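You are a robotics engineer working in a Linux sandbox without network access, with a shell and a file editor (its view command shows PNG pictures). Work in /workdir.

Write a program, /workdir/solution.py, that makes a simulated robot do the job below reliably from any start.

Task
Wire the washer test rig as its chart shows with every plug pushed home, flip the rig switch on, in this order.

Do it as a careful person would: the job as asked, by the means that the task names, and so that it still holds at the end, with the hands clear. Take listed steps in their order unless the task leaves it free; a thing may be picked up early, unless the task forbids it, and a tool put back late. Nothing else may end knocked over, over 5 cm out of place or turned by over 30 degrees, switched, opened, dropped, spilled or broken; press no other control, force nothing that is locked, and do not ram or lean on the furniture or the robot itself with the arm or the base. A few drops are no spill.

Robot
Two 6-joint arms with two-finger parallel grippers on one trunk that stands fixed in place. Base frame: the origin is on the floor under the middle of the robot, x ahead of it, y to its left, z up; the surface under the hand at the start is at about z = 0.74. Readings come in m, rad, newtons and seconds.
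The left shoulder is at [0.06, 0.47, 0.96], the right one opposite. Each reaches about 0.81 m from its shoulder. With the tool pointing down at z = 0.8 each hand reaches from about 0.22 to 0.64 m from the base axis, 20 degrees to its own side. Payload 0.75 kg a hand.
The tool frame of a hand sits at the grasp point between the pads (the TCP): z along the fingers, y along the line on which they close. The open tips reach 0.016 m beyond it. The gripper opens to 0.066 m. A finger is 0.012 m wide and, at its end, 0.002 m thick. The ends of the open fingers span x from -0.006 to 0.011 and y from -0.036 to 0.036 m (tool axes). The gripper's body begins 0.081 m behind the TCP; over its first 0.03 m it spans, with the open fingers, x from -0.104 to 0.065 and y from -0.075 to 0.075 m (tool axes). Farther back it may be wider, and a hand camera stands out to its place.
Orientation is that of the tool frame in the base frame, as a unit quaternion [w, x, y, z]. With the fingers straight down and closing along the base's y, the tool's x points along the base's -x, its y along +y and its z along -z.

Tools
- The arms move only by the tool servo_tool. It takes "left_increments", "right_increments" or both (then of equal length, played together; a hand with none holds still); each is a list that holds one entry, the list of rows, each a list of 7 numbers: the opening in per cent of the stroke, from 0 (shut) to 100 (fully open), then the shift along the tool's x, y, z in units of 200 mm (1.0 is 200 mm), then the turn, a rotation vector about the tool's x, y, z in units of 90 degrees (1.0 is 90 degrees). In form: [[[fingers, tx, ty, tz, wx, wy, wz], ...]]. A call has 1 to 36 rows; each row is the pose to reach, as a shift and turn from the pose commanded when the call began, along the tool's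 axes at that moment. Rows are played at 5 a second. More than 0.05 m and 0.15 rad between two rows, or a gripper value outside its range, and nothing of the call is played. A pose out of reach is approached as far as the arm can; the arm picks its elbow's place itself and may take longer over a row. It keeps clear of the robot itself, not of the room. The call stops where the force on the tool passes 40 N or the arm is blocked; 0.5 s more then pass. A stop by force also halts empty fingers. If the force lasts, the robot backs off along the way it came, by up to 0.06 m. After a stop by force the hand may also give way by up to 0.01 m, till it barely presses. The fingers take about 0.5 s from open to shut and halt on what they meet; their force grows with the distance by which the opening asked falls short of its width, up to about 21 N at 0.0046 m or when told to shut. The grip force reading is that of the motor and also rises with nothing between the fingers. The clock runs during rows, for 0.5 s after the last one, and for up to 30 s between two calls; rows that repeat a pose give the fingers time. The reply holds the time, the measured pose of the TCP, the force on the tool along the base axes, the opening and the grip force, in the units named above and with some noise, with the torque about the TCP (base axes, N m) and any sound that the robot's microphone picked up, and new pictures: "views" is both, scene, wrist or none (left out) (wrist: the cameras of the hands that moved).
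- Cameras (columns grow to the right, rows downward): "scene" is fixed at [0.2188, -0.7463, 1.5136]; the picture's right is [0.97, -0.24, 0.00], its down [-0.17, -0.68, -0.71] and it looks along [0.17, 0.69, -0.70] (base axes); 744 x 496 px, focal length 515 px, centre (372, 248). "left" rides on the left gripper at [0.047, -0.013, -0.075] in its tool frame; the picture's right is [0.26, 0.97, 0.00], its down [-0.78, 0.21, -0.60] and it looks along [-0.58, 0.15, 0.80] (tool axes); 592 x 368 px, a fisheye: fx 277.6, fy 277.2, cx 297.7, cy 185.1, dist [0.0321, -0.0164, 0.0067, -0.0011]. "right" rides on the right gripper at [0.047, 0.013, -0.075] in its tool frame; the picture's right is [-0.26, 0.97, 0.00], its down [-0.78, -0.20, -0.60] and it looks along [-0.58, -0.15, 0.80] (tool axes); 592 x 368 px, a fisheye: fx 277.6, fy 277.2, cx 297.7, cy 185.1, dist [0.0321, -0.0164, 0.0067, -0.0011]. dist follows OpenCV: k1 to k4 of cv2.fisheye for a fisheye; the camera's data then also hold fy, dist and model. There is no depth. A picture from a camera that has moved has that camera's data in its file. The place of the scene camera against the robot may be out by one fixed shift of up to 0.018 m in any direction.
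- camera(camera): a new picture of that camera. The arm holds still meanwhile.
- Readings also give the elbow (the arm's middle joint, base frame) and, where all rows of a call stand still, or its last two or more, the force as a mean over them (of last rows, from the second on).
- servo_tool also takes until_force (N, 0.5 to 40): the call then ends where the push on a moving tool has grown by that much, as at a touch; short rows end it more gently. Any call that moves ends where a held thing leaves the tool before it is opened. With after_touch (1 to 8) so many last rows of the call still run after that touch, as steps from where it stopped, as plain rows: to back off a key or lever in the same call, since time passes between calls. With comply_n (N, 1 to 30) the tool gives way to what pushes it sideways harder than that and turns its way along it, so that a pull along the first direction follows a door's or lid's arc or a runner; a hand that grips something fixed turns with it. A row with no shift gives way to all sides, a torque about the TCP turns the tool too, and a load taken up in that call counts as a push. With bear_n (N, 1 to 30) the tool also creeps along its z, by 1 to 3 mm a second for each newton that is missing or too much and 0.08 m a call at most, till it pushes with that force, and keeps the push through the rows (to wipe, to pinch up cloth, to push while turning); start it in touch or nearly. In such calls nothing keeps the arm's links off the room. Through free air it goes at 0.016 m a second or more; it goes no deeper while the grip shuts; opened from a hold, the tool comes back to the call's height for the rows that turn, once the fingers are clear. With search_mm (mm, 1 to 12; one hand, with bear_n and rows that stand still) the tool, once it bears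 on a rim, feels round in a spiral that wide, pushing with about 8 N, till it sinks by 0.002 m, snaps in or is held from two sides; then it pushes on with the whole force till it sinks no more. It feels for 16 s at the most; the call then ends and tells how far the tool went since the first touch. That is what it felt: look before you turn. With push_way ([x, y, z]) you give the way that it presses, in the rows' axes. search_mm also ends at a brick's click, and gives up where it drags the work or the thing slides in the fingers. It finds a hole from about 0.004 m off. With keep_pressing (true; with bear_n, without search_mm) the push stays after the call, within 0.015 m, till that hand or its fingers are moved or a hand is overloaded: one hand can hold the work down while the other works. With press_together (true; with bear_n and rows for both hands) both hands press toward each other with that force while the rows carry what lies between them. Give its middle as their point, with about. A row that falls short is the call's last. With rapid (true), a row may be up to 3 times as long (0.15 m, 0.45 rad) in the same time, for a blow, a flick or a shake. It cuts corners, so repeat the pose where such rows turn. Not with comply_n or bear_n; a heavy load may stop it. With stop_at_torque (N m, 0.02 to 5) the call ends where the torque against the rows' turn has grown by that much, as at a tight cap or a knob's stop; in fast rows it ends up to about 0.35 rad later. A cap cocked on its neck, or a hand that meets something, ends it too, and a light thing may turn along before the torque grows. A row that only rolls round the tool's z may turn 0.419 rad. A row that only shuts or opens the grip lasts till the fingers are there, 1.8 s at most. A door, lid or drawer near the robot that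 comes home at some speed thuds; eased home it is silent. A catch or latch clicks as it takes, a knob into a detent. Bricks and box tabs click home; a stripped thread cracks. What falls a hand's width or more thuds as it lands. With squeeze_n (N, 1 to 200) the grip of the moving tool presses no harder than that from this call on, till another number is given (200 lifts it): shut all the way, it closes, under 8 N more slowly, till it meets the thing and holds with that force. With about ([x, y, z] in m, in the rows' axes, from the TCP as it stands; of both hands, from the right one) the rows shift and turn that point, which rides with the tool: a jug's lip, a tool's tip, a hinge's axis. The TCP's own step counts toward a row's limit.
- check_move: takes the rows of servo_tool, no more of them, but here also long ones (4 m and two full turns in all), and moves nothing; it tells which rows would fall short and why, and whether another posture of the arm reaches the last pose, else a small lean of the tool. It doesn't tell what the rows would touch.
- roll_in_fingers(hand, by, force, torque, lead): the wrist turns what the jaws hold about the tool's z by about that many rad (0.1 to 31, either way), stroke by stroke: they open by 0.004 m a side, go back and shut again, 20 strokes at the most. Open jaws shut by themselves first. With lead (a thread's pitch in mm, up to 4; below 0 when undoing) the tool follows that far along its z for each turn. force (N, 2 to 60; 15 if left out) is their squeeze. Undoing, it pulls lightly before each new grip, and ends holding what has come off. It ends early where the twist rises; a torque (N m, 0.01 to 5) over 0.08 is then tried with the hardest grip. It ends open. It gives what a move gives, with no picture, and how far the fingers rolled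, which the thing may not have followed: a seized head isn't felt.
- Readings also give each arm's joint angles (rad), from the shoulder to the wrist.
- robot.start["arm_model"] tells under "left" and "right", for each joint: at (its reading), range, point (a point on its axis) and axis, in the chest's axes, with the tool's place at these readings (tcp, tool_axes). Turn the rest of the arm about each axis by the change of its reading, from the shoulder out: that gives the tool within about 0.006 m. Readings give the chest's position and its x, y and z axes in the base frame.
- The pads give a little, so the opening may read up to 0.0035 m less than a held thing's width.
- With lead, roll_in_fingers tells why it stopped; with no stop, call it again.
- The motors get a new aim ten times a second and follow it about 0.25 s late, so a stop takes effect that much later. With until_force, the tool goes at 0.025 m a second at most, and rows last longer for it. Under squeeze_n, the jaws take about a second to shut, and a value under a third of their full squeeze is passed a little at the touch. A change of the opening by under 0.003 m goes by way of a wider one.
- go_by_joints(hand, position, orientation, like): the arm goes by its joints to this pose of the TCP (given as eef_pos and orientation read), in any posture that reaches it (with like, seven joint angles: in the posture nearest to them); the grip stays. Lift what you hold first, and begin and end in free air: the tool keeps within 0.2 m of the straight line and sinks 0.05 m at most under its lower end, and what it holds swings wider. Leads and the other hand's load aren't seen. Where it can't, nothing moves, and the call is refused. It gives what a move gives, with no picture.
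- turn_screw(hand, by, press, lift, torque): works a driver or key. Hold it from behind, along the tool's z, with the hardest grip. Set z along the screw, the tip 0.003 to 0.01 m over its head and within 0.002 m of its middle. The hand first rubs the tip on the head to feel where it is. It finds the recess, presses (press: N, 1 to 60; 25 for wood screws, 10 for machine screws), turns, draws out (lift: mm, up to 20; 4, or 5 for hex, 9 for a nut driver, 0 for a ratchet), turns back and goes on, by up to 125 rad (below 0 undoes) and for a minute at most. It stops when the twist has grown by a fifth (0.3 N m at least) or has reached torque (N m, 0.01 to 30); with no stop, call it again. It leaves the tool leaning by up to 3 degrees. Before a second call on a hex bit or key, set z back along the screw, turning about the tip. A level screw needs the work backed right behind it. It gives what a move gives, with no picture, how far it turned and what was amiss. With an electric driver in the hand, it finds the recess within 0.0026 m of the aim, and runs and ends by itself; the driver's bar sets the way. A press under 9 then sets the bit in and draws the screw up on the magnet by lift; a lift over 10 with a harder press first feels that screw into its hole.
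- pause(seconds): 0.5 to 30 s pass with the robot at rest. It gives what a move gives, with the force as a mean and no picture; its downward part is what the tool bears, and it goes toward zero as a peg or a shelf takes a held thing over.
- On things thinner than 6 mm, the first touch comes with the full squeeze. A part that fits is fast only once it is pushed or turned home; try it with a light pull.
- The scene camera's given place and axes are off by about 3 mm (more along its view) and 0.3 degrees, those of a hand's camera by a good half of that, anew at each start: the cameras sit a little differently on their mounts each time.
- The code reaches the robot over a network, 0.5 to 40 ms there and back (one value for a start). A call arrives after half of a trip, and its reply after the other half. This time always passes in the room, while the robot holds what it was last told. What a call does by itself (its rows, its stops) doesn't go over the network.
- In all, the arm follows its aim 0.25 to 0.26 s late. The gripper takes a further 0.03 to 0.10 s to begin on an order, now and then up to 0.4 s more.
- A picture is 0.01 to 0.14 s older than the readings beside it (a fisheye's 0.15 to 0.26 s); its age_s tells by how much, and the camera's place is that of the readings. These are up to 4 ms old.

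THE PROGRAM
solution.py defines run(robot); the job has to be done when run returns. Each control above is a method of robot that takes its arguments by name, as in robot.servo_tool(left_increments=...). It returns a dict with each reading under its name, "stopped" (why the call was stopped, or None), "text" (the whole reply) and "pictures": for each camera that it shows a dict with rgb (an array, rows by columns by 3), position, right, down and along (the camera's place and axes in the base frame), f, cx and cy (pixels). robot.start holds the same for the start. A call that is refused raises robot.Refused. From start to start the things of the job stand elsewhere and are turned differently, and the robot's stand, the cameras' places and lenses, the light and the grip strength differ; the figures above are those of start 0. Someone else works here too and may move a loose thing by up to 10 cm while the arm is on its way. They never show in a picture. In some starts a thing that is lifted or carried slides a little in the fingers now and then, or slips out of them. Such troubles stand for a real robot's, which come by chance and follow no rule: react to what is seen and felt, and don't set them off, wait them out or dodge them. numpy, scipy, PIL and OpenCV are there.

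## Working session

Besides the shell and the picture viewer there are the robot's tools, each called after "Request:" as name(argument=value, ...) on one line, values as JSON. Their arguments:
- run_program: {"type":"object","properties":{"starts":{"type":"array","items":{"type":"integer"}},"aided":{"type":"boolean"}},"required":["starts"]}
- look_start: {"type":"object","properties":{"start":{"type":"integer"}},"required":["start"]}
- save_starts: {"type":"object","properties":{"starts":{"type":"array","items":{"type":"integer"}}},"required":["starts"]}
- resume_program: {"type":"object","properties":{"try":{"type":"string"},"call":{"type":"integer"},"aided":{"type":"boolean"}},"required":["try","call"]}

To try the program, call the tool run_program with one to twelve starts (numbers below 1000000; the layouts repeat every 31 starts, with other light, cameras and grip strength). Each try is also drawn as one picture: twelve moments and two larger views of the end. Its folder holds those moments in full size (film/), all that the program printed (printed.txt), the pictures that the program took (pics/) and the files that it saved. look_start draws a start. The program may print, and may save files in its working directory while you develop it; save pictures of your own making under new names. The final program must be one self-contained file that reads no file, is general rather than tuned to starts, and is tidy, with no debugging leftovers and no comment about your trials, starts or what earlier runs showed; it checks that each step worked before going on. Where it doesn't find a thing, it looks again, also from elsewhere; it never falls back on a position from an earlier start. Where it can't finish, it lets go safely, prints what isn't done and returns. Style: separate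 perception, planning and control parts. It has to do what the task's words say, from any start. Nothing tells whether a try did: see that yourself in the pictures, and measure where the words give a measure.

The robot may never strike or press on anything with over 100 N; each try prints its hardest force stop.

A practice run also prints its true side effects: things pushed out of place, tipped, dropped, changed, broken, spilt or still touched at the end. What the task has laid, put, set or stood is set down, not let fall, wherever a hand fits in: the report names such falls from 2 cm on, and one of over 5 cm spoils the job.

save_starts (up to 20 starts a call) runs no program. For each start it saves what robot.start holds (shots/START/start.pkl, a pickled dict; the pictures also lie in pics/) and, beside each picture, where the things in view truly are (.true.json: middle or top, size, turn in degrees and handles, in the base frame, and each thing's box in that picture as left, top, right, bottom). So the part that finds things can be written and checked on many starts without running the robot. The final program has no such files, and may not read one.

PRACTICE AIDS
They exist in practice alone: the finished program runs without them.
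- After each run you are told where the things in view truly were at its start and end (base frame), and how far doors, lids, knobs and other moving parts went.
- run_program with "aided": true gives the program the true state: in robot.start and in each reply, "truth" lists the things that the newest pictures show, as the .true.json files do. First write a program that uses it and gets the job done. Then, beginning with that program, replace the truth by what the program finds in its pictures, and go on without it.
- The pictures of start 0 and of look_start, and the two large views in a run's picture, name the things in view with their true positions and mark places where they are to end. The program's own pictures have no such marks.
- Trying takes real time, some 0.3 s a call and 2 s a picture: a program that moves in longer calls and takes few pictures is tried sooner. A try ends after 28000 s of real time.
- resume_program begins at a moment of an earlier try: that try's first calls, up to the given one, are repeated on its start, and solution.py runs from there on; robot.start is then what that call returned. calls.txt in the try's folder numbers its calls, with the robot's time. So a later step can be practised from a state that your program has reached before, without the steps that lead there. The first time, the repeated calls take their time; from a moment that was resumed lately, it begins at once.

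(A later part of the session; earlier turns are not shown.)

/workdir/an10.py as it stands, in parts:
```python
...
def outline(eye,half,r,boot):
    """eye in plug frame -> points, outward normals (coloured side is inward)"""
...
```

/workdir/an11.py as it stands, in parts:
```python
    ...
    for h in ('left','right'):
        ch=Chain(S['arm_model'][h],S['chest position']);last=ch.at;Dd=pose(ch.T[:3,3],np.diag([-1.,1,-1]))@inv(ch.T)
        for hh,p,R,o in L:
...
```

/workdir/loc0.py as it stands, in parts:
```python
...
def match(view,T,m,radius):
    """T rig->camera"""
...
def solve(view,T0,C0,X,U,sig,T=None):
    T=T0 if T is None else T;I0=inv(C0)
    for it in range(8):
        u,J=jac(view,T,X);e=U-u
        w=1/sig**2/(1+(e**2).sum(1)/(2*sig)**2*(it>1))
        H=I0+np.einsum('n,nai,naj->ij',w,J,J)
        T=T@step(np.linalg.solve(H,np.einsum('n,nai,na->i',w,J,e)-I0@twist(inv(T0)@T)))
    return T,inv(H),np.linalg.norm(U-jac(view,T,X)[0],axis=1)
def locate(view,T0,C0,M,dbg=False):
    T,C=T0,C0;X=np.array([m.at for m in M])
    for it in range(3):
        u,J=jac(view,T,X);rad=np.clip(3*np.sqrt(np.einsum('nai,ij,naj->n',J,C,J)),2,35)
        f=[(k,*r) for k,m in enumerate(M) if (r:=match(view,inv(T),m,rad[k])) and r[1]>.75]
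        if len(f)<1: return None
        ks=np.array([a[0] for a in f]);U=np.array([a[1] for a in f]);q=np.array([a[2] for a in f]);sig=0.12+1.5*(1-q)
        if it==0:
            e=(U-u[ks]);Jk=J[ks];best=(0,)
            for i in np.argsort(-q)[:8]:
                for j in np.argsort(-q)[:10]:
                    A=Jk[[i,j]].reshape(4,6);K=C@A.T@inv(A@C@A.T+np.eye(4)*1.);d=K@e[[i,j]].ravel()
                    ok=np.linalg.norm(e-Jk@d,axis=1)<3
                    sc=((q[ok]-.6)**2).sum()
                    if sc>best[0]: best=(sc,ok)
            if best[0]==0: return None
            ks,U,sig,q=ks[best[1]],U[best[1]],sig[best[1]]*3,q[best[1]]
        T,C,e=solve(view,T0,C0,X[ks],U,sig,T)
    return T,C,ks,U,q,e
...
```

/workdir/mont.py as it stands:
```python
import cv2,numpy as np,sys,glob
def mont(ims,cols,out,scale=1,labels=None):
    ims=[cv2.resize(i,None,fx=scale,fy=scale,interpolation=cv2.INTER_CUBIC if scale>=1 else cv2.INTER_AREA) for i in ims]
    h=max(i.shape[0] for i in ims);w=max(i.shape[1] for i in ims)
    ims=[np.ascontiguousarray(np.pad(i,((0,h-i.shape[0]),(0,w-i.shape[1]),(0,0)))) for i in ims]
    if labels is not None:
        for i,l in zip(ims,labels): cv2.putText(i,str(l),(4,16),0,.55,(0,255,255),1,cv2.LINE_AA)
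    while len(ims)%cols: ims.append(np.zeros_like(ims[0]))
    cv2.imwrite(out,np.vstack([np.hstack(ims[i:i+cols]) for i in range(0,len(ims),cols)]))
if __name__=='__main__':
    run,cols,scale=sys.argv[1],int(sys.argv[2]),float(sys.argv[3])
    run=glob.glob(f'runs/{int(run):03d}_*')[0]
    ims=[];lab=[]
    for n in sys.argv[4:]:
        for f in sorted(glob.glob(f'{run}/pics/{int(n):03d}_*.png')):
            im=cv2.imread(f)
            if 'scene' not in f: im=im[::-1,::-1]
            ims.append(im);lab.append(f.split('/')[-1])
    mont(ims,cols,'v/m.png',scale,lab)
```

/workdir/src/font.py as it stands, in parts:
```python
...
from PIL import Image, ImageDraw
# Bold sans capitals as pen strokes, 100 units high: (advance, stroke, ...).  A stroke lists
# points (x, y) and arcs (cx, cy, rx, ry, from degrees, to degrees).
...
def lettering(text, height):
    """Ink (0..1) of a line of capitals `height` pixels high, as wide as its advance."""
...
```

```bash
mkdir -p /workdir/src && cd /workdir/src && cat > p0_head.py <<'E'
"""Wire the washer test rig as its chart shows, then flip its switch on.

The hand cameras find the rig by its lettering, and the same sightings calibrate the arms.
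Poses are 4x4 matrices.  Unless said otherwise they are in the rig's frame: the origin is on the
bench under the middle of the rig's front, x points into the rig, y to the left and z up.
A plug's frame sits in the middle of its body, with x toward its nose and y across its width.
"""
import itertools
import re
from dataclasses import dataclass

import cv2
import numpy as np
from numpy.linalg import inv, norm
from PIL import Image, ImageDraw
from scipy.spatial.transform import Rotation

# ======================================================================================
# Shapes of the things (m)
# ======================================================================================
BENCH_Z = 0.74
SOCKET_Z = 0.046
FRONT_Z = (0.016, 0.086)
CONTROLLER_HALF = 0.135
CONTROLLER_SOCKETS = {letter: 0.110 - 0.044 * i for i, letter in enumerate("ABCDEF")}
PLATE_SOCKETS = (0.395, 0.295, 0.195, -0.195, -0.295, -0.395)
PLATE_HALF = 0.040
BOARD_FRONT = -0.012
PART_NAMES = ("DOOR LOCK", "DRAIN PUMP", "HEAT SENSOR", "INLET VALVE", "LEVEL SWITCH", "MOTOR")
HUES = {"RED": 1.5, "ORANGE": 25, "YELLOW": 50, "GREEN": 130, "BLUE": 220, "PURPLE": 278}

PLUG_HALF = np.array([0.014, 0.010, 0.008])
PLUG_ROUNDING = 0.0023
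NOSE_LENGTH = 0.012
BOOT_RADIUS = 0.004
NOSE_TIP = np.array([PLUG_HALF[0] + NOSE_LENGTH, 0, 0])

FINGERTIP = np.array([0.004, 0, 0.016])
FINGERTIP_HALF = 0.005
FULL_OPENING = 0.066


class Trouble(Exception):
    """A step did not work."""


# ======================================================================================
# Geometry
# ======================================================================================
def pose(position=(0, 0, 0), turn=(0, 0, 0)):
    """A pose from a position and a rotation vector or matrix."""
    result = np.eye(4)
    result[:3, 3] = position
    result[:3, :3] = turn if np.ndim(turn) == 2 else Rotation.from_rotvec(turn).as_matrix()
    return result


def apply(frame, points):
    return np.asarray(points) @ frame[:3, :3].T + frame[:3, 3]


def twist(frame):
    """Shift and rotation vector of a pose; the inverse of step()."""
    return np.r_[frame[:3, 3], Rotation.from_matrix(frame[:3, :3]).as_rotvec()]


def step(motion):
    return pose(motion[:3], motion[3:])


def unit(vectors):
    return vectors / (norm(vectors, axis=-1, keepdims=True) + 1e-12)


def axes_pose(position, axes):
    """A pose from its origin and its three, slightly rounded, axes."""
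    return pose(position, Rotation.from_matrix(np.transpose(axes)).as_matrix())


def hand_pose(position, tilt, yaw=0.0):
    """The tool with its fingers down, leaning `tilt` degrees toward the heading `yaw`."""
    lean = Rotation.from_euler("ZY", [yaw, -tilt], degrees=True).as_matrix()
    return pose(position, lean @ np.diag([-1.0, 1.0, -1.0]))


def heading(frame):
    """Direction of a frame's x axis on the bench, in degrees."""
    return np.degrees(np.arctan2(frame[1, 0], frame[0, 0]))


def turn_rates(points, axes, about):
    """Twists (6 x n) of the frame `about`, in its own axes, for unit turns round the given lines."""
    own = about[:3, :3]
    return np.c_[np.cross(axes, about[:3, 3] - points) @ own, axes @ own].T


class Chain:
    """Forward and inverse kinematics of one arm, in the base frame."""

    def __init__(self, start, hand):
        model = start["arm_model"][hand]
        chest = axes_pose(start["chest position"], start["chest axes"])
        self.used = [i for i, axis in enumerate(model["axis"]) if norm(axis) > 0.5]
        self.axes = unit(np.array(model["axis"])[self.used]) @ chest[:3, :3].T
        self.points = apply(chest, np.array(model["point"])[self.used])
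        self.rest = np.array(model["at"])[self.used]
        self.low, self.high = np.array(model["range"])[self.used].T
        self.rest_tool = chest @ axes_pose(model["tcp"], model["tool_axes"])

    def lines(self, joints):
        """The tool's pose, and a point and the direction of each joint's axis."""
        turns = Rotation.from_rotvec(self.axes * (joints - self.rest)[:, None]).as_matrix()
        moved, points, axes = np.eye(4), [], []
        for point, axis, turn in zip(self.points, self.axes, turns):
            points.append(apply(moved, point))
            axes.append(moved[:3, :3] @ axis)
            moved = moved @ pose(point - turn @ point, turn)
        return moved @ self.rest_tool, np.array(points), np.array(axes)

    def tool(self, joints):
        return self.lines(joints)[0]

    def solve(self, goal, guess):
        """Joint angles near `guess` that put the tool at `goal`, or None."""
        joints = np.array(guess, float)
        for _ in range(40):
            tool, points, axes = self.lines(joints)
            error = twist(inv(tool) @ goal)
            if norm(error) < 1e-5:
                return joints
            change = np.linalg.lstsq(turn_rates(points, axes, tool), error, rcond=1e-3)[0]
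            joints += change * min(1, 0.3 / np.abs(change).max())
        return None


E
python3 - <<'E'
s=open('/workdir/src/font.py').read()
s=s[s.index('# Bold sans'):]
open('/workdir/src/p1_font.py','w').write('''# ======================================================================================
# Perception: lettering
# ======================================================================================
'''+s+'\n\n')
E
cat > p2_rig.py <<'E'
# ======================================================================================
# Perception: pictures, and the rig's front in them
# ======================================================================================
class View:
    """One picture of a hand's fisheye camera; `pose` is set once the rig is known."""

    def __init__(self, picture):
        self.rgb = picture["rgb"]
        self.grey = cv2.cvtColor(self.rgb, cv2.COLOR_RGB2GRAY).astype(np.float32)
        self.focal = np.array([picture["f"], picture["fy"]])
        self.centre = np.array([picture["cx"], picture["cy"]])
        self.distortion = picture["dist"]
        self.read = axes_pose(picture["position"], [picture[k] for k in ("right", "down", "along")])
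        self.pose = None
        self.white = None

    def _stretch(self, angle):
        return 1 + sum(k * angle ** (2 * i + 2) for i, k in enumerate(self.distortion))

    def pixels(self, points):
        """Pixels of points given in the camera's own frame."""
        radius = np.hypot(points[..., 0], points[..., 1]) + 1e-12
        angle = np.arctan2(radius, points[..., 2])
        return points[..., :2] * (angle * self._stretch(angle) / radius)[..., None] * self.focal + self.centre

    def project(self, points):
        return self.pixels(apply(inv(self.pose), points))

    def rays(self, pixels):
        """Unit directions, in the rig's frame, that the pixels look along."""
        offset = (np.asarray(pixels) - self.centre) / self.focal
        angle = radius = norm(offset, axis=-1, keepdims=True)
        for _ in range(5):
            angle = radius / self._stretch(angle)
        return np.concatenate([unit(offset) * np.sin(angle), np.cos(angle)], -1) @ self.pose[:3, :3].T

    def pixel_rates(self, points):
        """Pixels of camera-frame points, and how they move (n x 2 x 6) as the camera does."""
        here = self.pixels(points)
        moved = [self.pixels(apply(step(-1e-6 * motion), points)) for motion in np.eye(6)]
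        return here, (np.stack(moved, -1) - here[..., None]) / 1e-6

    def shows(self, pixels, margin=1):
        size = np.array(self.grey.shape[::-1])
        in_frame = ((pixels > margin) & (pixels < size - 1 - margin)).all(-1)
        return in_frame & (norm(pixels - self.centre, axis=-1) < size[0] / 2 - margin)


def sample(image, pixels):
    """An image's values at a grid or a list of pixels."""
    grid = pixels.reshape(-1, pixels.shape[-2], 2).astype(np.float32)
    return cv2.remap(image, grid, None, cv2.INTER_CUBIC).reshape(pixels.shape[:-1] + image.shape[2:])


ART_SCALE = 10000
ART_BORDER = 100
DARK_PAINT, LIGHT_PAINT, INK = 0.25, 0.8, 0.1


@dataclass
class Mark:
    """A patch of the rig's front: its middle, its half size and a drawing with a border round it."""
    at: np.ndarray
    half: np.ndarray
    art: np.ndarray


def make_mark(y, z, art, margin):
    half = (np.array(art.shape[::-1]) / 2 - ART_BORDER) / ART_SCALE + margin
    return Mark(np.array([0, y, z]), half, art.astype(np.float32))


def socket_mark(y, paint):
    art = np.pad(np.full((94, 134), INK), 5, constant_values=0.42)
    return make_mark(y, SOCKET_Z, np.pad(art, ART_BORDER, constant_values=paint), 0.0025)


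def word_marks(word, y, z, height, ink, paint, pieces):
    art = np.pad(paint + (ink - paint) * lettering(word, height * ART_SCALE), ART_BORDER, constant_values=paint)
    width = art.shape[1] - 2 * ART_BORDER
    cuts = np.linspace(0, width, pieces + 1).astype(int)
    return [make_mark(y + (width - a - b) / 2 / ART_SCALE, z, art[:, a:b + 2 * ART_BORDER], 0.0018)
            for a, b in zip(cuts, cuts[1:])]


def label_marks(name, y, pieces=2):
    """A part's name as it is printed on its plate, in one line or two."""
    words = name.split()
    if len(words) == 1:
        return word_marks(name, y, SOCKET_Z + 0.0262, 0.0116, INK, LIGHT_PAINT, 2 * pieces - 1)
    return [mark for word, above in zip(words, (0.0323, 0.0200))
            for mark in word_marks(word, y, SOCKET_Z + above, 0.0077, INK, LIGHT_PAINT, pieces)]


def plain_marks():
    """What every such rig shows: the sockets and the controller's letters."""
    marks = [socket_mark(y, LIGHT_PAINT) for y in PLATE_SOCKETS]
    for letter, y in CONTROLLER_SOCKETS.items():
        marks.append(socket_mark(y, DARK_PAINT))
        marks += word_marks(letter, y, SOCKET_Z + 0.0262, 0.0156, LIGHT_PAINT, DARK_PAINT, 1)
    return marks


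def peak(scores):
    """Place (to a fraction of a cell) and value of a score map's best, or None if it is on the rim."""
    _, best, _, (x, y) = cv2.minMaxLoc(scores)
    if not (0 < x < scores.shape[1] - 1 and 0 < y < scores.shape[0] - 1):
        return None
    near = scores[y - 1:y + 2, x - 1:x + 2]
    mixed = (near[0, 0] + near[2, 2] - near[0, 2] - near[2, 0]) / 4
    curve = np.array([[near[1] @ [1, -2, 1], mixed], [mixed, near[:, 1] @ [1, -2, 1]]])
    if np.linalg.det(curve) < 1e-7:
        return None
    slope = np.array([near[1, 2] - near[1, 0], near[2, 1] - near[0, 1]]) / 2
    return np.array([x, y]) - np.clip(np.linalg.solve(curve, slope), -1, 1), best


def match_mark(view, mark, radius):
    """Seek a mark within `radius` pixels of where it is expected: (pixel, likeness) or None."""
    probes = view.project(mark.at - [[0, 0, 0], [0, 0.001, 0], [0, 0, 0.001]])
    scale = (probes[1:] - probes[0]).T * 1000
    if not view.shows(probes[0], 4) or np.linalg.svd(scale)[1][1] < 200:
        return None
    cell = 0.8 / norm(scale, axis=0)
    half = np.round(mark.half / cell).astype(int)
    if half.min() < 3:
        return None
    reach = np.minimum(np.ceil(radius * norm(inv(scale), axis=1) / cell), 60).astype(int) + 1
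    across, down = np.meshgrid(*[np.arange(-n, n + 1) * size for n, size in zip(half + reach, cell)])
    seen = sample(view.grey, view.project(mark.at - np.stack([0 * across, across, down], -1)))

    zoom = cell * ART_SCALE
    art = cv2.GaussianBlur(mark.art, (0, 0), sigmaX=0.4 * zoom[0], sigmaY=0.4 * zoom[1])
    corner = (np.array(art.shape[::-1]) - 1) / 2 - (half + 4) * zoom
    art = cv2.warpAffine(art, np.c_[np.diag(zoom), corner], tuple(2 * half + 9),
                         flags=cv2.INTER_LINEAR | cv2.WARP_INVERSE_MAP, borderMode=cv2.BORDER_REPLICATE)
    spread = np.stack(np.meshgrid(np.arange(-4, 5), np.arange(-4, 5)), -1) @ (scale * cell).T
    lens_blur = np.exp(-(spread ** 2).sum(-1) / 0.72)
    art = cv2.filter2D(art, -1, lens_blur / lens_blur.sum())[4:-4, 4:-4]

    found = peak(cv2.matchTemplate(seen, art, cv2.TM_CCOEFF_NORMED))
    return found and (view.project(mark.at - [0, *((found[0] - reach) * cell)]), found[1])


@dataclass
class Matches:
    """Marks found in a picture: their places on the rig, their pixels and the pixels' spread."""
    points: np.ndarray
    pixels: np.ndarray
    spread: np.ndarray

    def only(self, keep):
        return Matches(self.points[keep], self.pixels[keep], self.spread[keep])

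    def misses(self, view):
        return norm(self.pixels - view.project(self.points), axis=1)


def fit_camera(view, expected, doubt, matches):
    """Move view.pose to agree with the matches and with the expected pose; returns the doubt left."""
    for turn in range(8):
        pixels, rates = view.pixel_rates(apply(inv(view.pose), matches.points))
        misses = matches.pixels - pixels
        weight = 1 / (matches.spread ** 2 + (turn > 1) * (misses ** 2).sum(1) / 4)
        known = inv(doubt) + np.einsum("n,nai,naj->ij", weight, rates, rates)
        pull = np.einsum("n,nai,na->i", weight, rates, misses) - inv(doubt) @ twist(inv(expected) @ view.pose)
        view.pose = view.pose @ step(np.linalg.solve(known, pull))
    return inv(known)


def agreeing(view, doubt, matches):
    """The largest set of the matches that one move of the camera explains."""
    pixels, rates = view.pixel_rates(apply(inv(view.pose), matches.points))
    misses = matches.pixels - pixels
    sets = []
    for pair in itertools.combinations_with_replacement(np.argsort(matches.spread)[:10], 2):
        both = rates[list(pair)].reshape(4, 6)
        move = doubt @ both.T @ inv(both @ doubt @ both.T + np.eye(4)) @ misses[list(pair)].ravel()
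        sets.append(norm(misses - rates @ move, axis=1) < 3)
    return matches.only(max(sets, key=lambda keep: (1 / matches.spread[keep]).sum()))


def locate_camera(view, expected, doubt, marks):
    """Set view.pose from the marks, given a guess and its covariance; returns the good matches."""
    view.pose, left = expected, doubt
    points = np.array([mark.at for mark in marks])
    for turn in range(3):
        rates = view.pixel_rates(apply(inv(view.pose), points))[1]
        radii = np.clip(3 * np.sqrt(np.einsum("nai,ij,naj->n", rates, left, rates)), 2, 35)
        found = [match_mark(view, mark, radius) for mark, radius in zip(marks, radii)]
        good = [i for i, match in enumerate(found) if match and match[1] > 0.75]
        matches = Matches(points[good], np.array([found[i][0] for i in good]).reshape(-1, 2),
                          np.array([1.6 - 1.5 * found[i][1] for i in good]))
        if not good:
            view.pose = expected
            break
        if turn == 0:
            matches = agreeing(view, doubt, matches)
            matches.spread *= 3
        left = fit_camera(view, expected, doubt, matches)
    return matches.only(matches.misses(view) < 0.8)


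def fine_detail(log_image):
    return np.tanh(4 * (cv2.GaussianBlur(log_image, (0, 0), 1) - cv2.GaussianBlur(log_image, (0, 0), 4)))


def front_drawing(marks, cell):
    """The whole front of the rig, drawn coarsely; returns it with its upper left corner (y, z)."""
    fine, left, top = cell / 4, 0.45, FRONT_Z[1] + 0.002
    y, z = np.meshgrid(np.arange(left, -left, -fine), np.arange(top, FRONT_Z[0] - 0.002, -fine))
    drawing = np.full(y.shape, 0.35, np.float32)
    boxes = (z > FRONT_Z[0]) & (z < FRONT_Z[1])
    drawing[boxes & (np.abs(y) < CONTROLLER_HALF)] = DARK_PAINT
    for middle in PLATE_SOCKETS:
        drawing[boxes & (np.abs(y - middle) < PLATE_HALF)] = LIGHT_PAINT
    for mark in marks:
        on = (np.abs(y - mark.at[1]) < mark.half[0]) & (np.abs(z - mark.at[2]) < mark.half[1])
        rows = mark.art.shape[0] / 2 - (z[on] - mark.at[2]) * ART_SCALE
        columns = mark.art.shape[1] / 2 - (y[on] - mark.at[1]) * ART_SCALE
        drawing[on] = mark.art[rows.astype(int), columns.astype(int)]
    coarse = cv2.resize(drawing, None, fx=0.25, fy=0.25, interpolation=cv2.INTER_AREA)
    return fine_detail(np.log(coarse)), np.array([left, top])


def search_rig(view, marks):
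    """Sweep upright planes in front of the robot for the rig; sets view.pose, returns the matches."""
    cell, left, top = 0.002, 0.75, FRONT_Z[1] + 0.022
    drawing, corner = front_drawing(marks, cell)
    log_grey = np.log(cv2.GaussianBlur(view.grey, (0, 0), 0.6) + 15)
    y, z = np.meshgrid(np.arange(left, -left, -cell), np.arange(top, FRONT_Z[0] - 0.022, -cell))
    wall = np.stack([0 * y, y, z], -1).astype(np.float32)
    guesses = []
    for x, yaw in itertools.product(np.arange(0.42, 0.66, 0.015), np.radians(np.arange(-20, 21, 2))):
        plane = pose([x, 0, BENCH_Z], [0, 0, yaw])
        pixels = view.pixels(apply((inv(view.read) @ plane).astype(np.float32), wall))
        seen = fine_detail(sample(log_grey, pixels)) * view.shows(pixels, 6)
        _, score, _, place = cv2.minMaxLoc(cv2.matchTemplate(seen, drawing, cv2.TM_CCORR))
        guesses.append((score, plane @ pose([0, *([left, top] - corner - np.array(place) * cell)])))
    results = []
    for _, rig in sorted(guesses, key=lambda guess: -guess[0])[:8]:
        matches = locate_camera(view, inv(rig) @ view.read, np.diag([0.012] * 3 + [0.04] * 3) ** 2, marks)
        results.append((matches, view.pose))
    matches, view.pose = max(results, key=lambda result: len(result[0].points))
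    return matches


def read_label(view, y):
    """The name on the plate at `y`, or None if this picture doesn't tell."""
    scores = {}
    for name in PART_NAMES:
        found = [match_mark(view, mark, 1.5) for mark in label_marks(name, y, pieces=1)]
        scores[name] = min(match[1] if match else 0 for match in found)
    best, second = sorted(scores, key=scores.get, reverse=True)[:2]
    return best if scores[best] > max(0.85, scores[second] + 0.1) else None


class Calibration:
    """Where the rig stands and how each arm's readings are off, fitted to all sightings of the rig.

    The unknowns: the rig's x, y, z and yaw, and for each arm six joint offsets and the twist of
    its camera on the mount.
    """
    ARM_SPREAD = [0.02, 0.01, 0.01, 0.08, 0.08, 0.08] + [0.002] * 3 + [0.004] * 3
    PICTURE_DOUBT = np.diag([0.0003] * 3 + [0.0012] * 3) ** 2
    MEMORY = 60

    def __init__(self, chains):
        self.chains = chains
        self.slots = {hand: 4 + 12 * i + np.arange(12) for i, hand in enumerate(chains)}
        self.spread = np.array([0.3, 0.3, 0.003, 0.3] + self.ARM_SPREAD * len(chains))
        self.prior = np.r_[0.5, 0, BENCH_Z, np.zeros(len(self.spread) - 3)]
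        self.values = self.prior.copy()
        self.doubt = np.diag(self.spread ** 2)
        self.sightings = []

    @property
    def rig(self):
        """The rig's pose in the base frame."""
        return pose(self.values[:3], [0, 0, self.values[3]])

    def offsets(self, hand):
        return self.values[self.slots[hand][:6]]

    def tool(self, hand, joints):
        """Where the tool truly is at these joint readings."""
        return inv(self.rig) @ self.chains[hand].tool(joints + self.offsets(hand))

    def camera(self, hand, joints, view):
        """Where the camera truly is, and how that changes (6 x n) with the unknowns."""
        chain, slot = self.chains[hand], self.slots[hand]
        tool, points, axes = chain.lines(joints + self.offsets(hand))
        camera = tool @ inv(chain.tool(joints)) @ view.read @ step(self.values[slot[6:]])
        rates = np.zeros((6, len(self.values)))
        rates[:3, :3] = -camera[:3, :3].T
        rates[:, 3:4] = -turn_rates(self.values[None, :3], np.eye(3)[2:], camera)
        rates[:, slot] = np.c_[turn_rates(points, axes, camera), np.eye(6)]
        return inv(self.rig) @ camera, rates

    def expect(self, hand, joints, view):
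        """The camera's likely pose and its covariance."""
        camera, rates = self.camera(hand, joints, view)
        return camera, rates @ self.doubt @ rates.T + 4 * self.PICTURE_DOUBT

    def add(self, hand, joints, view, matches):
        """Take in a picture whose pose was fitted to these matches."""
        pixels, rates = view.pixel_rates(apply(inv(view.pose), matches.points))
        rates = rates.reshape(-1, 6)
        weight = inv(np.diag(np.repeat(matches.spread, 2) ** 2) + rates @ self.PICTURE_DOUBT @ rates.T)
        pull = rates.T @ weight @ (matches.pixels - pixels).ravel()
        self.sightings.append((hand, joints, view, view.pose, rates.T @ weight @ rates, pull))
        self.sightings = self.sightings[-self.MEMORY:]
        self._refit()

    def _refit(self):
        for _ in range(10):
            known = np.diag(self.spread ** -2)
            total = (self.prior - self.values) / self.spread ** 2
            for hand, joints, view, fitted, strength, pull in self.sightings:
                camera, rates = self.camera(hand, joints, view)
                known += rates.T @ strength @ rates
                total += rates.T @ (pull - strength @ twist(inv(fitted) @ camera))
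            self.doubt = inv(known)
            change = self.doubt @ total
            self.values += change
            if np.abs(change).max() < 0.002:
                break


E
cat > p3_plug.py <<'E'
# ======================================================================================
# Perception: plugs
# ======================================================================================
def bench_white(view):
    """The colour that grey has in this picture, taken from the bench; None if too little shows."""
    x, y = np.meshgrid(np.arange(-0.18, -0.02, 0.006), np.arange(-0.5, 0.5, 0.006))
    pixels = view.project(np.c_[x.ravel(), y.ravel(), 0 * x.ravel()])
    columns, rows = pixels[view.shows(pixels)].astype(int).T
    colours = view.rgb[rows, columns].astype(np.float32)
    top = colours.max(1)
    colours = colours[(top > 60) & (top < 250) & (colours.min(1) > 0.6 * top)]
    return np.median(colours / colours.mean(1, keepdims=True), 0) if len(colours) > 50 else None


def colour_mask(view, colour):
    """1 where the picture has a lead's colour, else 0."""
    balanced = cv2.GaussianBlur(view.rgb / view.white, (0, 0), 0.6).astype(np.float32)
    hue, saturation, value = cv2.split(cv2.cvtColor(balanced, cv2.COLOR_RGB2HSV))
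    gaps = {name: np.abs((hue - middle + 180) % 360 - 180) for name, middle in HUES.items()}
    nearest = (gaps[colour] <= np.min(list(gaps.values()), 0)) & (gaps[colour] < 25)
    return (nearest & (saturation > 0.38) & (saturation * value > 9)).astype(np.float32)


def colour_strength(view, colour):
    """How much of a lead's colour each pixel holds; 0 for greys."""
    pure = cv2.cvtColor(np.float32([[[HUES[colour], 1, 1]]]), cv2.COLOR_HSV2RGB)[0, 0]
    return (view.rgb / view.white @ unit(pure - pure.mean())).astype(np.float32)


def plug_outline(eye):
    """The rim of a plug's coloured body as seen from `eye`, all in the plug's frame.

    Returns points, the directions that lead out of the colour there, and the rim's own directions.
    """
    core = PLUG_HALF - PLUG_ROUNDING
    points, outward, along = [], [], []
    for a, b, c in ((0, 1, 2), (1, 2, 0), (2, 0, 1)):
        for sign_b, sign_c in itertools.product((-1, 1), repeat=2):
            corner = np.zeros(3)
            corner[[b, c]] = sign_b * core[b], sign_c * core[c]
            normal = unit(np.cross(np.eye(3)[a], corner - eye))
            normal *= np.sign(normal[b] * sign_b)
            if normal[c] * sign_c > 0:
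                for place in np.linspace(-core[a], core[a], int(core[a] / 0.0007)):
                    points.append(corner + np.eye(3)[a] * place + PLUG_ROUNDING * normal)
                    outward.append(normal)
                    along.append(np.eye(3)[a])
    points, outward, along = np.array(points), np.array(outward), np.array(along)
    if eye[0] > -PLUG_HALF[0]:
        return points, outward, along
    tail = np.outer(PLUG_HALF[0] + np.linspace(0, 0.025, 12), [-1, 0, 0])
    free = norm(np.cross(unit(points - eye)[:, None], tail - eye), axis=-1).min(1) > BOOT_RADIUS + 0.0004
    angles = np.arctan2(eye[2], eye[1]) + np.linspace(-1.2, 1.2, 12 if eye[0] < -0.035 else 0)
    ring = np.c_[0 * angles, np.cos(angles), np.sin(angles)]
    return (np.r_[points[free], BOOT_RADIUS * ring - [PLUG_HALF[0], 0, 0]], np.r_[outward[free], -ring],
            np.r_[along[free], np.cross(ring, [1, 0, 0])])


def find_rim(view, strength, plug, reach):
    """Seek the colour's rim across a plug's expected outline.

    Returns the outline's points, the picture's normals there, the rim's pixels and which were found.
    """
    points, outward, along = plug_outline(apply(inv(plug), view.pose[:3, 3]))
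    pixels = view.project(apply(plug, points))
    normals = unit(view.project(apply(plug, points + 1e-4 * along)) - pixels)[:, ::-1] * [1, -1]
    normals *= np.sign(((view.project(apply(plug, points + 1e-4 * outward)) - pixels) * normals).sum(1))[:, None]
    offsets = np.arange(-reach - 2, reach + 2.01, 0.25)
    profiles = sample(strength, pixels[:, None] + offsets[:, None] * normals[:, None])
    windows = np.lib.stride_tricks.sliding_window_view(profiles, 17, axis=1)
    inside, outside = windows[..., :3].mean(-1), windows[..., -3:].mean(-1)
    fall = np.maximum(inside - outside, 1e-3)
    sharpness = (windows[..., 6] - windows[..., 10]) / (fall + 6) * ((outside < 0.7 * inside) & (fall > 5))
    best = np.arange(len(points)), sharpness.argmax(1)
    covered = np.clip((windows[best] - outside[best][:, None]) / fall[best][:, None], 0, 1).sum(1)
    rim = pixels + (offsets[best[1]] + (covered - 0.5) * 0.25)[:, None] * normals
    return points, normals, rim, (sharpness[best] > 0.15) & view.shows(rim, 3)


@dataclass
class Plug:
    """A plug as seen: `fit` is the share of its outline that the picture bears out."""
    colour: str
    pose: np.ndarray
    fit: float
    distance: float

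    @property
    def at(self):
        return self.pose[:3, 3]


def fit_plug(view, colour, strength, guess, spread):
    """Fit a plug's outline to a picture; `spread` tells how far each part of its twist may stray."""
    plug = guess
    for reach in (4, 3, 2, 1.5):
        points, normals, rim, found = find_rim(view, strength, plug, reach)
        for _ in range(4):
            misses = ((rim - view.project(apply(plug, points))) * normals).sum(1)
            moved = [((rim - view.project(apply(plug @ step(1e-6 * motion), points))) * normals).sum(1)
                     for motion in np.eye(6)]
            rates = (misses - np.array(moved)).T / 1e-6
            weight = found / 0.5 ** 2 / (1 + (misses / (0.4 * reach)) ** 2) ** 2
            known = rates.T @ (rates * weight[:, None]) + np.diag(spread ** -2)
            pull = rates.T @ (weight * misses) - twist(inv(guess) @ plug) / spread ** 2
            plug = plug @ step(np.linalg.solve(known, pull))
    return Plug(colour, plug, np.mean(found & (np.abs(misses) < 0.8)), norm(plug[:3, 3] - view.pose[:3, 3]))


def best_placing(view, mask, plugs, shifts):
    """Of some poses, each tried at some shifts, the one whose outline and tail suit a mask best."""
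    signs = np.array([-1, 1, -1, -1])
    ends = np.array([[-0.021, 0, 0], [-0.030, 0, 0], [0.021, 0, 0.003], [0.030, 0, 0]])
    best = (-np.inf, None)
    for plug in plugs:
        points, outward, _ = plug_outline(apply(inv(plug), view.pose[:3, 3]))
        points, outward = points[::2], outward[::2] * 0.0015
        inner, outer, tail = (sample(mask, view.project(apply(plug, probes) + shifts[:, None]))
                              for probes in (points - outward, points + outward, ends))
        scores = (inner - outer).mean(1) + 0.08 * tail @ signs
        if scores.max() > best[0]:
            best = scores.max(), pose(shifts[scores.argmax()]) @ plug
    return best[1]


def grid_shifts(first, second, reach, size):
    steps = np.arange(-reach, reach + size / 2, size)
    return np.array([a * first + b * second for a in steps for b in steps])


LYING_SPREAD = np.array([0.01, 0.01, 0.001, 0.03, 0.03, 0.3])
HELD_SPREAD = np.array([0.006, 0.002, 0.004, 0.01, 0.15, 0.01])


def colour_lumps(view, mask):
    """Places on the bench where a colour is too thick to be a cable."""
    thickness = cv2.distanceTransform(mask.astype(np.uint8), cv2.DIST_L2, 5)
    rows, columns = np.nonzero(thickness > 1.5)
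    rays = view.rays(np.c_[columns, rows])
    ranges = (view.pose[2, 3] - 0.010) / np.maximum(-rays[:, 2], 0.15)
    places = view.pose[:3, 3] + rays * ranges[:, None]
    radii = thickness[rows, columns] * ranges / view.focal[0]
    beside = np.abs(places[:, 1]) > max(PLATE_SOCKETS) + PLATE_HALF + 0.03
    radii *= (rays[:, 2] < -0.15) & (places[:, 0] < np.where(beside, 0.08, BOARD_FRONT - 0.006)) & (radii < 0.016)
    lumps = []
    while len(radii) and radii.max() > 0.0048 and len(lumps) < 6:
        lumps.append(places[radii.argmax()])
        radii *= norm(places - lumps[-1], axis=1) > 0.022
    return lumps


def lying_plugs(view, colour):
    """The plugs of a colour that lie on the bench, flat or on a side."""
    mask, strength = colour_mask(view, colour), colour_strength(view, colour)
    shifts = grid_shifts(np.eye(3)[0], np.eye(3)[1], 0.009, 0.0015)
    plugs = []
    for x, y, _ in colour_lumps(view, mask):
        fits = []
        for height, roll, order in ((PLUG_HALF[2], 0, [0, 1, 2, 3, 4, 5]), (PLUG_HALF[1], 90, [0, 2, 1, 3, 5, 4])):
            turns = Rotation.from_euler("ZX", [[yaw, roll] for yaw in range(0, 360, 15)], degrees=True)
            guess = best_placing(view, mask, [pose([x, y, height], turn) for turn in turns.as_matrix()], shifts)
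            fits.append(fit_plug(view, colour, strength, guess, LYING_SPREAD[order]))
            if fits[0].fit > 0.85:
                break
        plug = fits[-1] if fits[-1].fit > fits[0].fit + 0.15 else fits[0]
        if plug.fit > 0.45 and all(norm(plug.at - other.at) > 0.015 for other in plugs):
            plugs.append(plug)
    return plugs


def held_plug(view, colour, expected):
    """The plug between the fingers, which may have slid or pivoted from where it is expected."""
    strength = colour_strength(view, colour)
    plug = fit_plug(view, colour, strength, expected, HELD_SPREAD)
    if plug.fit > 0.75:
        return plug
    mask = colour_mask(view, colour)
    shifts = grid_shifts(expected[:3, 0], expected[:3, 2], 0.012, 0.001)
    for pitch in np.radians([0, -12, 12, -25, 25, -40, 40]):
        guess = best_placing(view, mask, [expected @ pose(turn=[0, pitch, 0])], shifts)
        plug = max(plug, fit_plug(view, colour, strength, guess, HELD_SPREAD), key=lambda found: found.fit)
    return plug


E
cd /workdir; cat > build.sh <<'E'
cd /workdir; cat src/p[0-9]*_*.py > src/wire.py; python3 -c "import ast;ast.parse(open('src/wire.py').read())"
E
sh build.sh; cat > t1.py <<'E'
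import sys;sys.path.insert(0,'src')
from wire import *
import pickle,time,json,glob
from mont import mont
np.set_printoptions(suppress=True,linewidth=200,precision=2)
for st in map(int,sys.argv[1:]):
    S,L=pickle.load(open(f'runs/006_start{st}/log.pkl','rb'))
    ch={h:Chain(S,h) for h in ('left','right')};cal=Calibration(ch);marks=plain_marks();names={};seen=set();white={};allp=[]
    for k,(h,p,R,o) in enumerate(L):
        if h not in o['pictures']: continue
        v=View(o['pictures'][h]);q=np.array(o[h+'_joint angles'])[ch[h].used];t=time.time()
        if h not in seen: m=search_rig(v,marks);seen.add(h);T0=v.pose
        else: T0,C=cal.expect(h,q,v);m=locate_camera(v,T0,C,marks)
        if len(m.points): cal.add(h,q,v,m)
        for y in PLATE_SOCKETS:
            if y not in names and (n:=read_label(v,y)): names[y]=n;marks+=label_marks(n,y);print('  read',y,n)
        t1=time.time();w=bench_white(v);v.white=white[h]=white.get(h) if w is None else w
        P=[p for c in HUES for p in lying_plugs(v,c)];allp+=P
        print(k,h[0],len(m.points),twist(inv(T0)@v.pose)*1000,'%.2f %.2f'%(t1-t,time.time()-t1),' '.join('%s%.2f'%(p.colour[0],p.fit) for p in P))
    print(cal.values*1000)
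    for c in HUES:
        P=sorted([p for p in allp if p.colour==c],key=lambda p:p.at[1])
        print(c,' '.join('(%.0f %.0f %.0f|%.0f%s)'%(*(p.at*1000),heading(p.pose),'S'*int(abs(p.pose[2,2])<.5)) for p in P))
E
python3 t1.py 5
```

```text
  read 0.395 DRAIN PUMP
  read 0.295 INLET VALVE
  read 0.195 DOOR LOCK
2 l 15 [-0.  0.  0.  0. -0.  0.] 2.94 0.29 G0.99
3 l 10 [-1.85 -0.29 -3.87  1.58 -0.84 -6.04] 0.12 0.13 
  read -0.195 LEVEL SWITCH
  read -0.295 HEAT SENSOR
4 l 29 [-0.59  0.28 -0.26  0.6   0.9  -0.88] 0.23 0.29 G0.97
  read -0.395 MOTOR
5 l 13 [-0.59 -0.04  0.34  0.86 -0.83 -1.41] 0.19 0.59 R0.89 O0.89 G0.99 B0.95
6 l 4 [ 0.48 -0.26 -0.85 -0.77 -0.72  0.26] 0.14 1.20 R0.99 G0.91 G0.93 B1.00 B0.56 P0.78
7 l 10 [-0.54 -0.24 -0.06  0.67 -0.22 -0.6 ] 0.10 0.53 G0.85 B0.61
8 l 9 [ 0.17 -0.17 -0.12  0.52 -0.55  0.6 ] 0.11 0.32 G1.00
9 l 9 [-0.11 -0.16 -0.15  1.45  0.18  1.26] 0.09 0.20 G0.96
10 l 20 [-0.23 -0.06  0.2   1.29  0.44  0.4 ] 0.11 0.40 G0.89
11 l 5 [-0.54  0.03 -0.08 -1.36 -0.53  2.96] 0.10 0.41 R1.00 R0.86 G0.95 G0.95 B1.00
12 l 4 [-0.12 -0.09  0.05  0.26 -0.09  0.29] 0.11 1.03 R0.79 R1.00 G1.00 G0.97 B0.51 B1.00
13 l 13 [ 0.44 -0.13  0.03 -0.48 -0.29  0.62] 0.08 0.49 G0.91 G0.90 B0.54
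14 l 11 [ 0.17 -0.12  0.03  0.72  1.32  0.26] 0.10 0.30 G0.66 G1.00
15 l 11 [ 0.15 -0.02 -0.3  -1.77 -0.15  0.55] 0.07 0.35 G0.91 B1.00
16 l 4 [ 0.09 -0.01 -0.04  0.05  2.05  1.9 ] 0.06 0.29 G1.00
17 l 8 [ 0.14 -0.19 -0.37 -1.99 -0.04  1.62] 0.06 0.37 G0.79
18 l 4 [-0.3  -0.09 -0.37 -0.75  1.38  2.17] 0.05 0.24 G0.55
19 l 8 [-0.05  0.15 -0.09 -1.27 -0.81 -0.25] 0.08 0.52 G0.99
20 l 5 [ 0.05 -0.1  -0.04 -0.02  1.84  2.06] 0.05 0.24 G1.00 B0.96
21 l 6 [-0.15  0.02 -0.05 -0.84 -0.55 -0.32] 0.08 0.57 R0.67 R0.91 G1.00 G1.00 B0.90
22 l 5 [ 0.03  0.01  0.02 -0.29  0.98  0.67] 0.10 0.56 R0.52 R0.89 G1.00
23 l 19 [ 0.04  0.08 -0.07 -0.67 -0.72 -0.39] 0.09 0.29 G0.91 G1.00 B0.87
24 l 15 [ 0.05  0.15 -0.17 -0.95 -0.74 -0.34] 0.11 0.51 R0.90 G0.99 G0.93 B0.95 B0.87
25 r 24 [ 0.  0.  0. -0.  0. -0.] 2.94 0.28 O0.91 P0.83
26 r 16 [ 0.06  0.8   0.52 -2.84 -1.56  0.21] 0.09 0.13 
27 r 27 [ 0.04 -0.05  0.03 -1.5   0.11 -0.58] 0.12 0.56 O0.80
28 r 9 [-0.22 -0.29 -0.03 -0.48 -0.96  0.09] 0.09 0.57 O0.62 O0.94 Y1.00 P0.67
29 r 15 [-0.28  0.12 -0.13  0.41 -0.39 -0.66] 0.15 0.96 R0.55 O1.00 Y0.50 G0.99 B0.99
30 r 5 [-0.1   0.18  0.1  -0.1  -1.1  -0.18] 0.11 0.50 O0.71 O1.00
31 r 8 [-0.08  0.14  0.15  0.26  0.1  -0.4 ] 0.10 0.24 
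32 r 5 [-0.21 -0.42 -0.17  1.17 -0.05  0.21] 0.09 0.23 
33 r 10 [-0.33  0.09 -0.1   0.36  0.64  0.74] 0.10 0.18 O1.00
34 r 8 [-0.01 -0.28 -0.24  0.04  1.85  0.55] 0.10 0.84 O0.90 G0.83
35 r 9 [-0.24  0.04  0.11  0.43  0.59 -0.21] 0.11 0.99 O0.99 O0.71 Y1.00 G0.51 P0.60
36 r 12 [-0.17  0.03  0.34  0.47 -0.68  0.68] 0.10 0.40 O1.00
37 r 7 [-0.48 -0.09 -0.08  0.39 -0.33  0.5 ] 0.09 0.18 O0.96
38 r 9 [-0.08  0.2   0.18  1.27  0.27  0.44] 0.08 0.29 O0.89 P0.77
39 r 6 [-0.05 -0.3   0.06  0.5   0.56  1.31] 0.07 0.18 O1.00
40 r 10 [-0.02  0.17  0.47  1.16 -0.36  0.85] 0.07 0.18 O0.94
41 r 2 [ 0.25 -0.44  0.08  0.91  0.39 -0.25] 0.05 0.23 O0.77
42 r 5 [ 0.04  0.3   0.34  0.1  -0.07  1.38] 0.05 1.45 O0.94 G0.50 G0.50
43 r 1 [-0.29  0.25 -0.11 -0.71 -0.68  0.08] 0.07 0.17 O0.93
44 r 7 [-0.1   0.21  0.3  -0.08 -0.75  0.34] 0.09 0.67 O0.94 O0.94 Y0.47 P0.83
45 r 8 [-0.22 -0.36  0.02  0.61 -0.06 -0.22] 0.07 0.28 Y0.54 P0.92
46 r 18 [ 0.03  0.24  0.23 -0.07  0.1   0.22] 0.10 0.34 O1.00 P0.96
47 r 18 [ 0.13  0.36  0.52 -2.14 -1.2   1.34] 0.11 1.28 O0.47 O0.91 G0.50 P0.89
[493.28  57.47 739.87  12.58  13.42  -1.64   3.1  -76.93  -3.65  36.84   1.44  -1.37   2.04   0.08   2.49   1.45   7.57   1.9   -0.86  16.71 -47.08  33.43   2.2   -0.58   1.83   0.64   3.56   2.31]
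RED (-130 163 8|-174) (-130 163 8|-173) (-130 164 8|6) (-130 164 8|5) (-130 164 8|5) (-129 166 8|5) (-129 166 8|5) (-148 343 8|6) (-148 343 7|-174) (-148 343 7|-174) (-147 345 7|-175) (-149 346 8|-174)
ORANGE (-76 -394 8|-172) (-76 -393 8|-174) (-75 -392 8|-174) (-75 -392 8|-174) (-76 -392 7|-173) (-76 -392 8|-175) (-76 -392 7|-173) (-76 -391 8|-174) (-76 -391 8|6) (-76 -391 7|-174) (-76 -391 8|7) (-76 -391 8|-174) (-76 -391 8|-174) (-76 -391 8|-175) (-76 -391 8|-174) (-76 -391 8|-174) (-76 -391 8|-174) (-120 -105 8|-171) (-121 -105 8|-171) (-120 -105 8|9) (-120 -105 8|-171) (-120 -105 8|9) (-120 -105 8|-171) (-121 -105 8|8) (-120 -105 8|-171)
YELLOW (-159 -238 8|-179) (-159 -238 8|1) (-159 -238 9|2) (-159 -237 8|-179) (-160 -57 7|-180)
GREEN (-7 -1310 7|173) (42 -1309 6|9) (41 -1296 8|17) (-61 76 7|2) (-61 77 7|-178) (-61 77 7|2) (-62 77 8|-177) (-62 77 8|-178) (-60 77 7|2) (-61 77 8|2) (-62 77 8|2) (-61 77 8|3) (-61 77 7|2) (-62 77 8|2) (-61 78 8|2) (-61 78 8|2) (-61 78 8|2) (-61 78 8|3) (-61 78 8|2) (-62 80 7|3) (-70 367 7|1) (-70 367 7|2) (-70 367 7|-179) (-70 367 7|2) (-70 367 7|-177) (-70 367 7|2) (-70 367 7|-178) (-70 368 7|2) (-70 368 8|1) (-70 368 7|2) (-70 368 7|2) (-70 369 6|-179) (-70 370 6|2) (-69 370 7|1) (-70 371 7|-1) (-69 371 8|176)
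BLUE (-108 37 7|1) (-108 37 8|1) (-109 38 9|1) (-108 38 8|1) (-108 38 8|2) (-108 38 8|1) (-118 438 7|-179) (-118 438 7|1) (-118 438 7|-179) (-118 439 7|-180) (-118 439 7|0) (-118 439 8|3) (-117 443 8|-178) (-118 443 7|1) (-117 443 8|0)
PURPLE (-145 -420 6|-0) (-144 -420 7|-172) (-145 -419 7|-171) (-145 -416 7|179) (-145 -416 8|-1) (-145 -416 7|1) (-145 -416 8|-177) (-145 -415 8|-176) (-166 -14 9|6)
```

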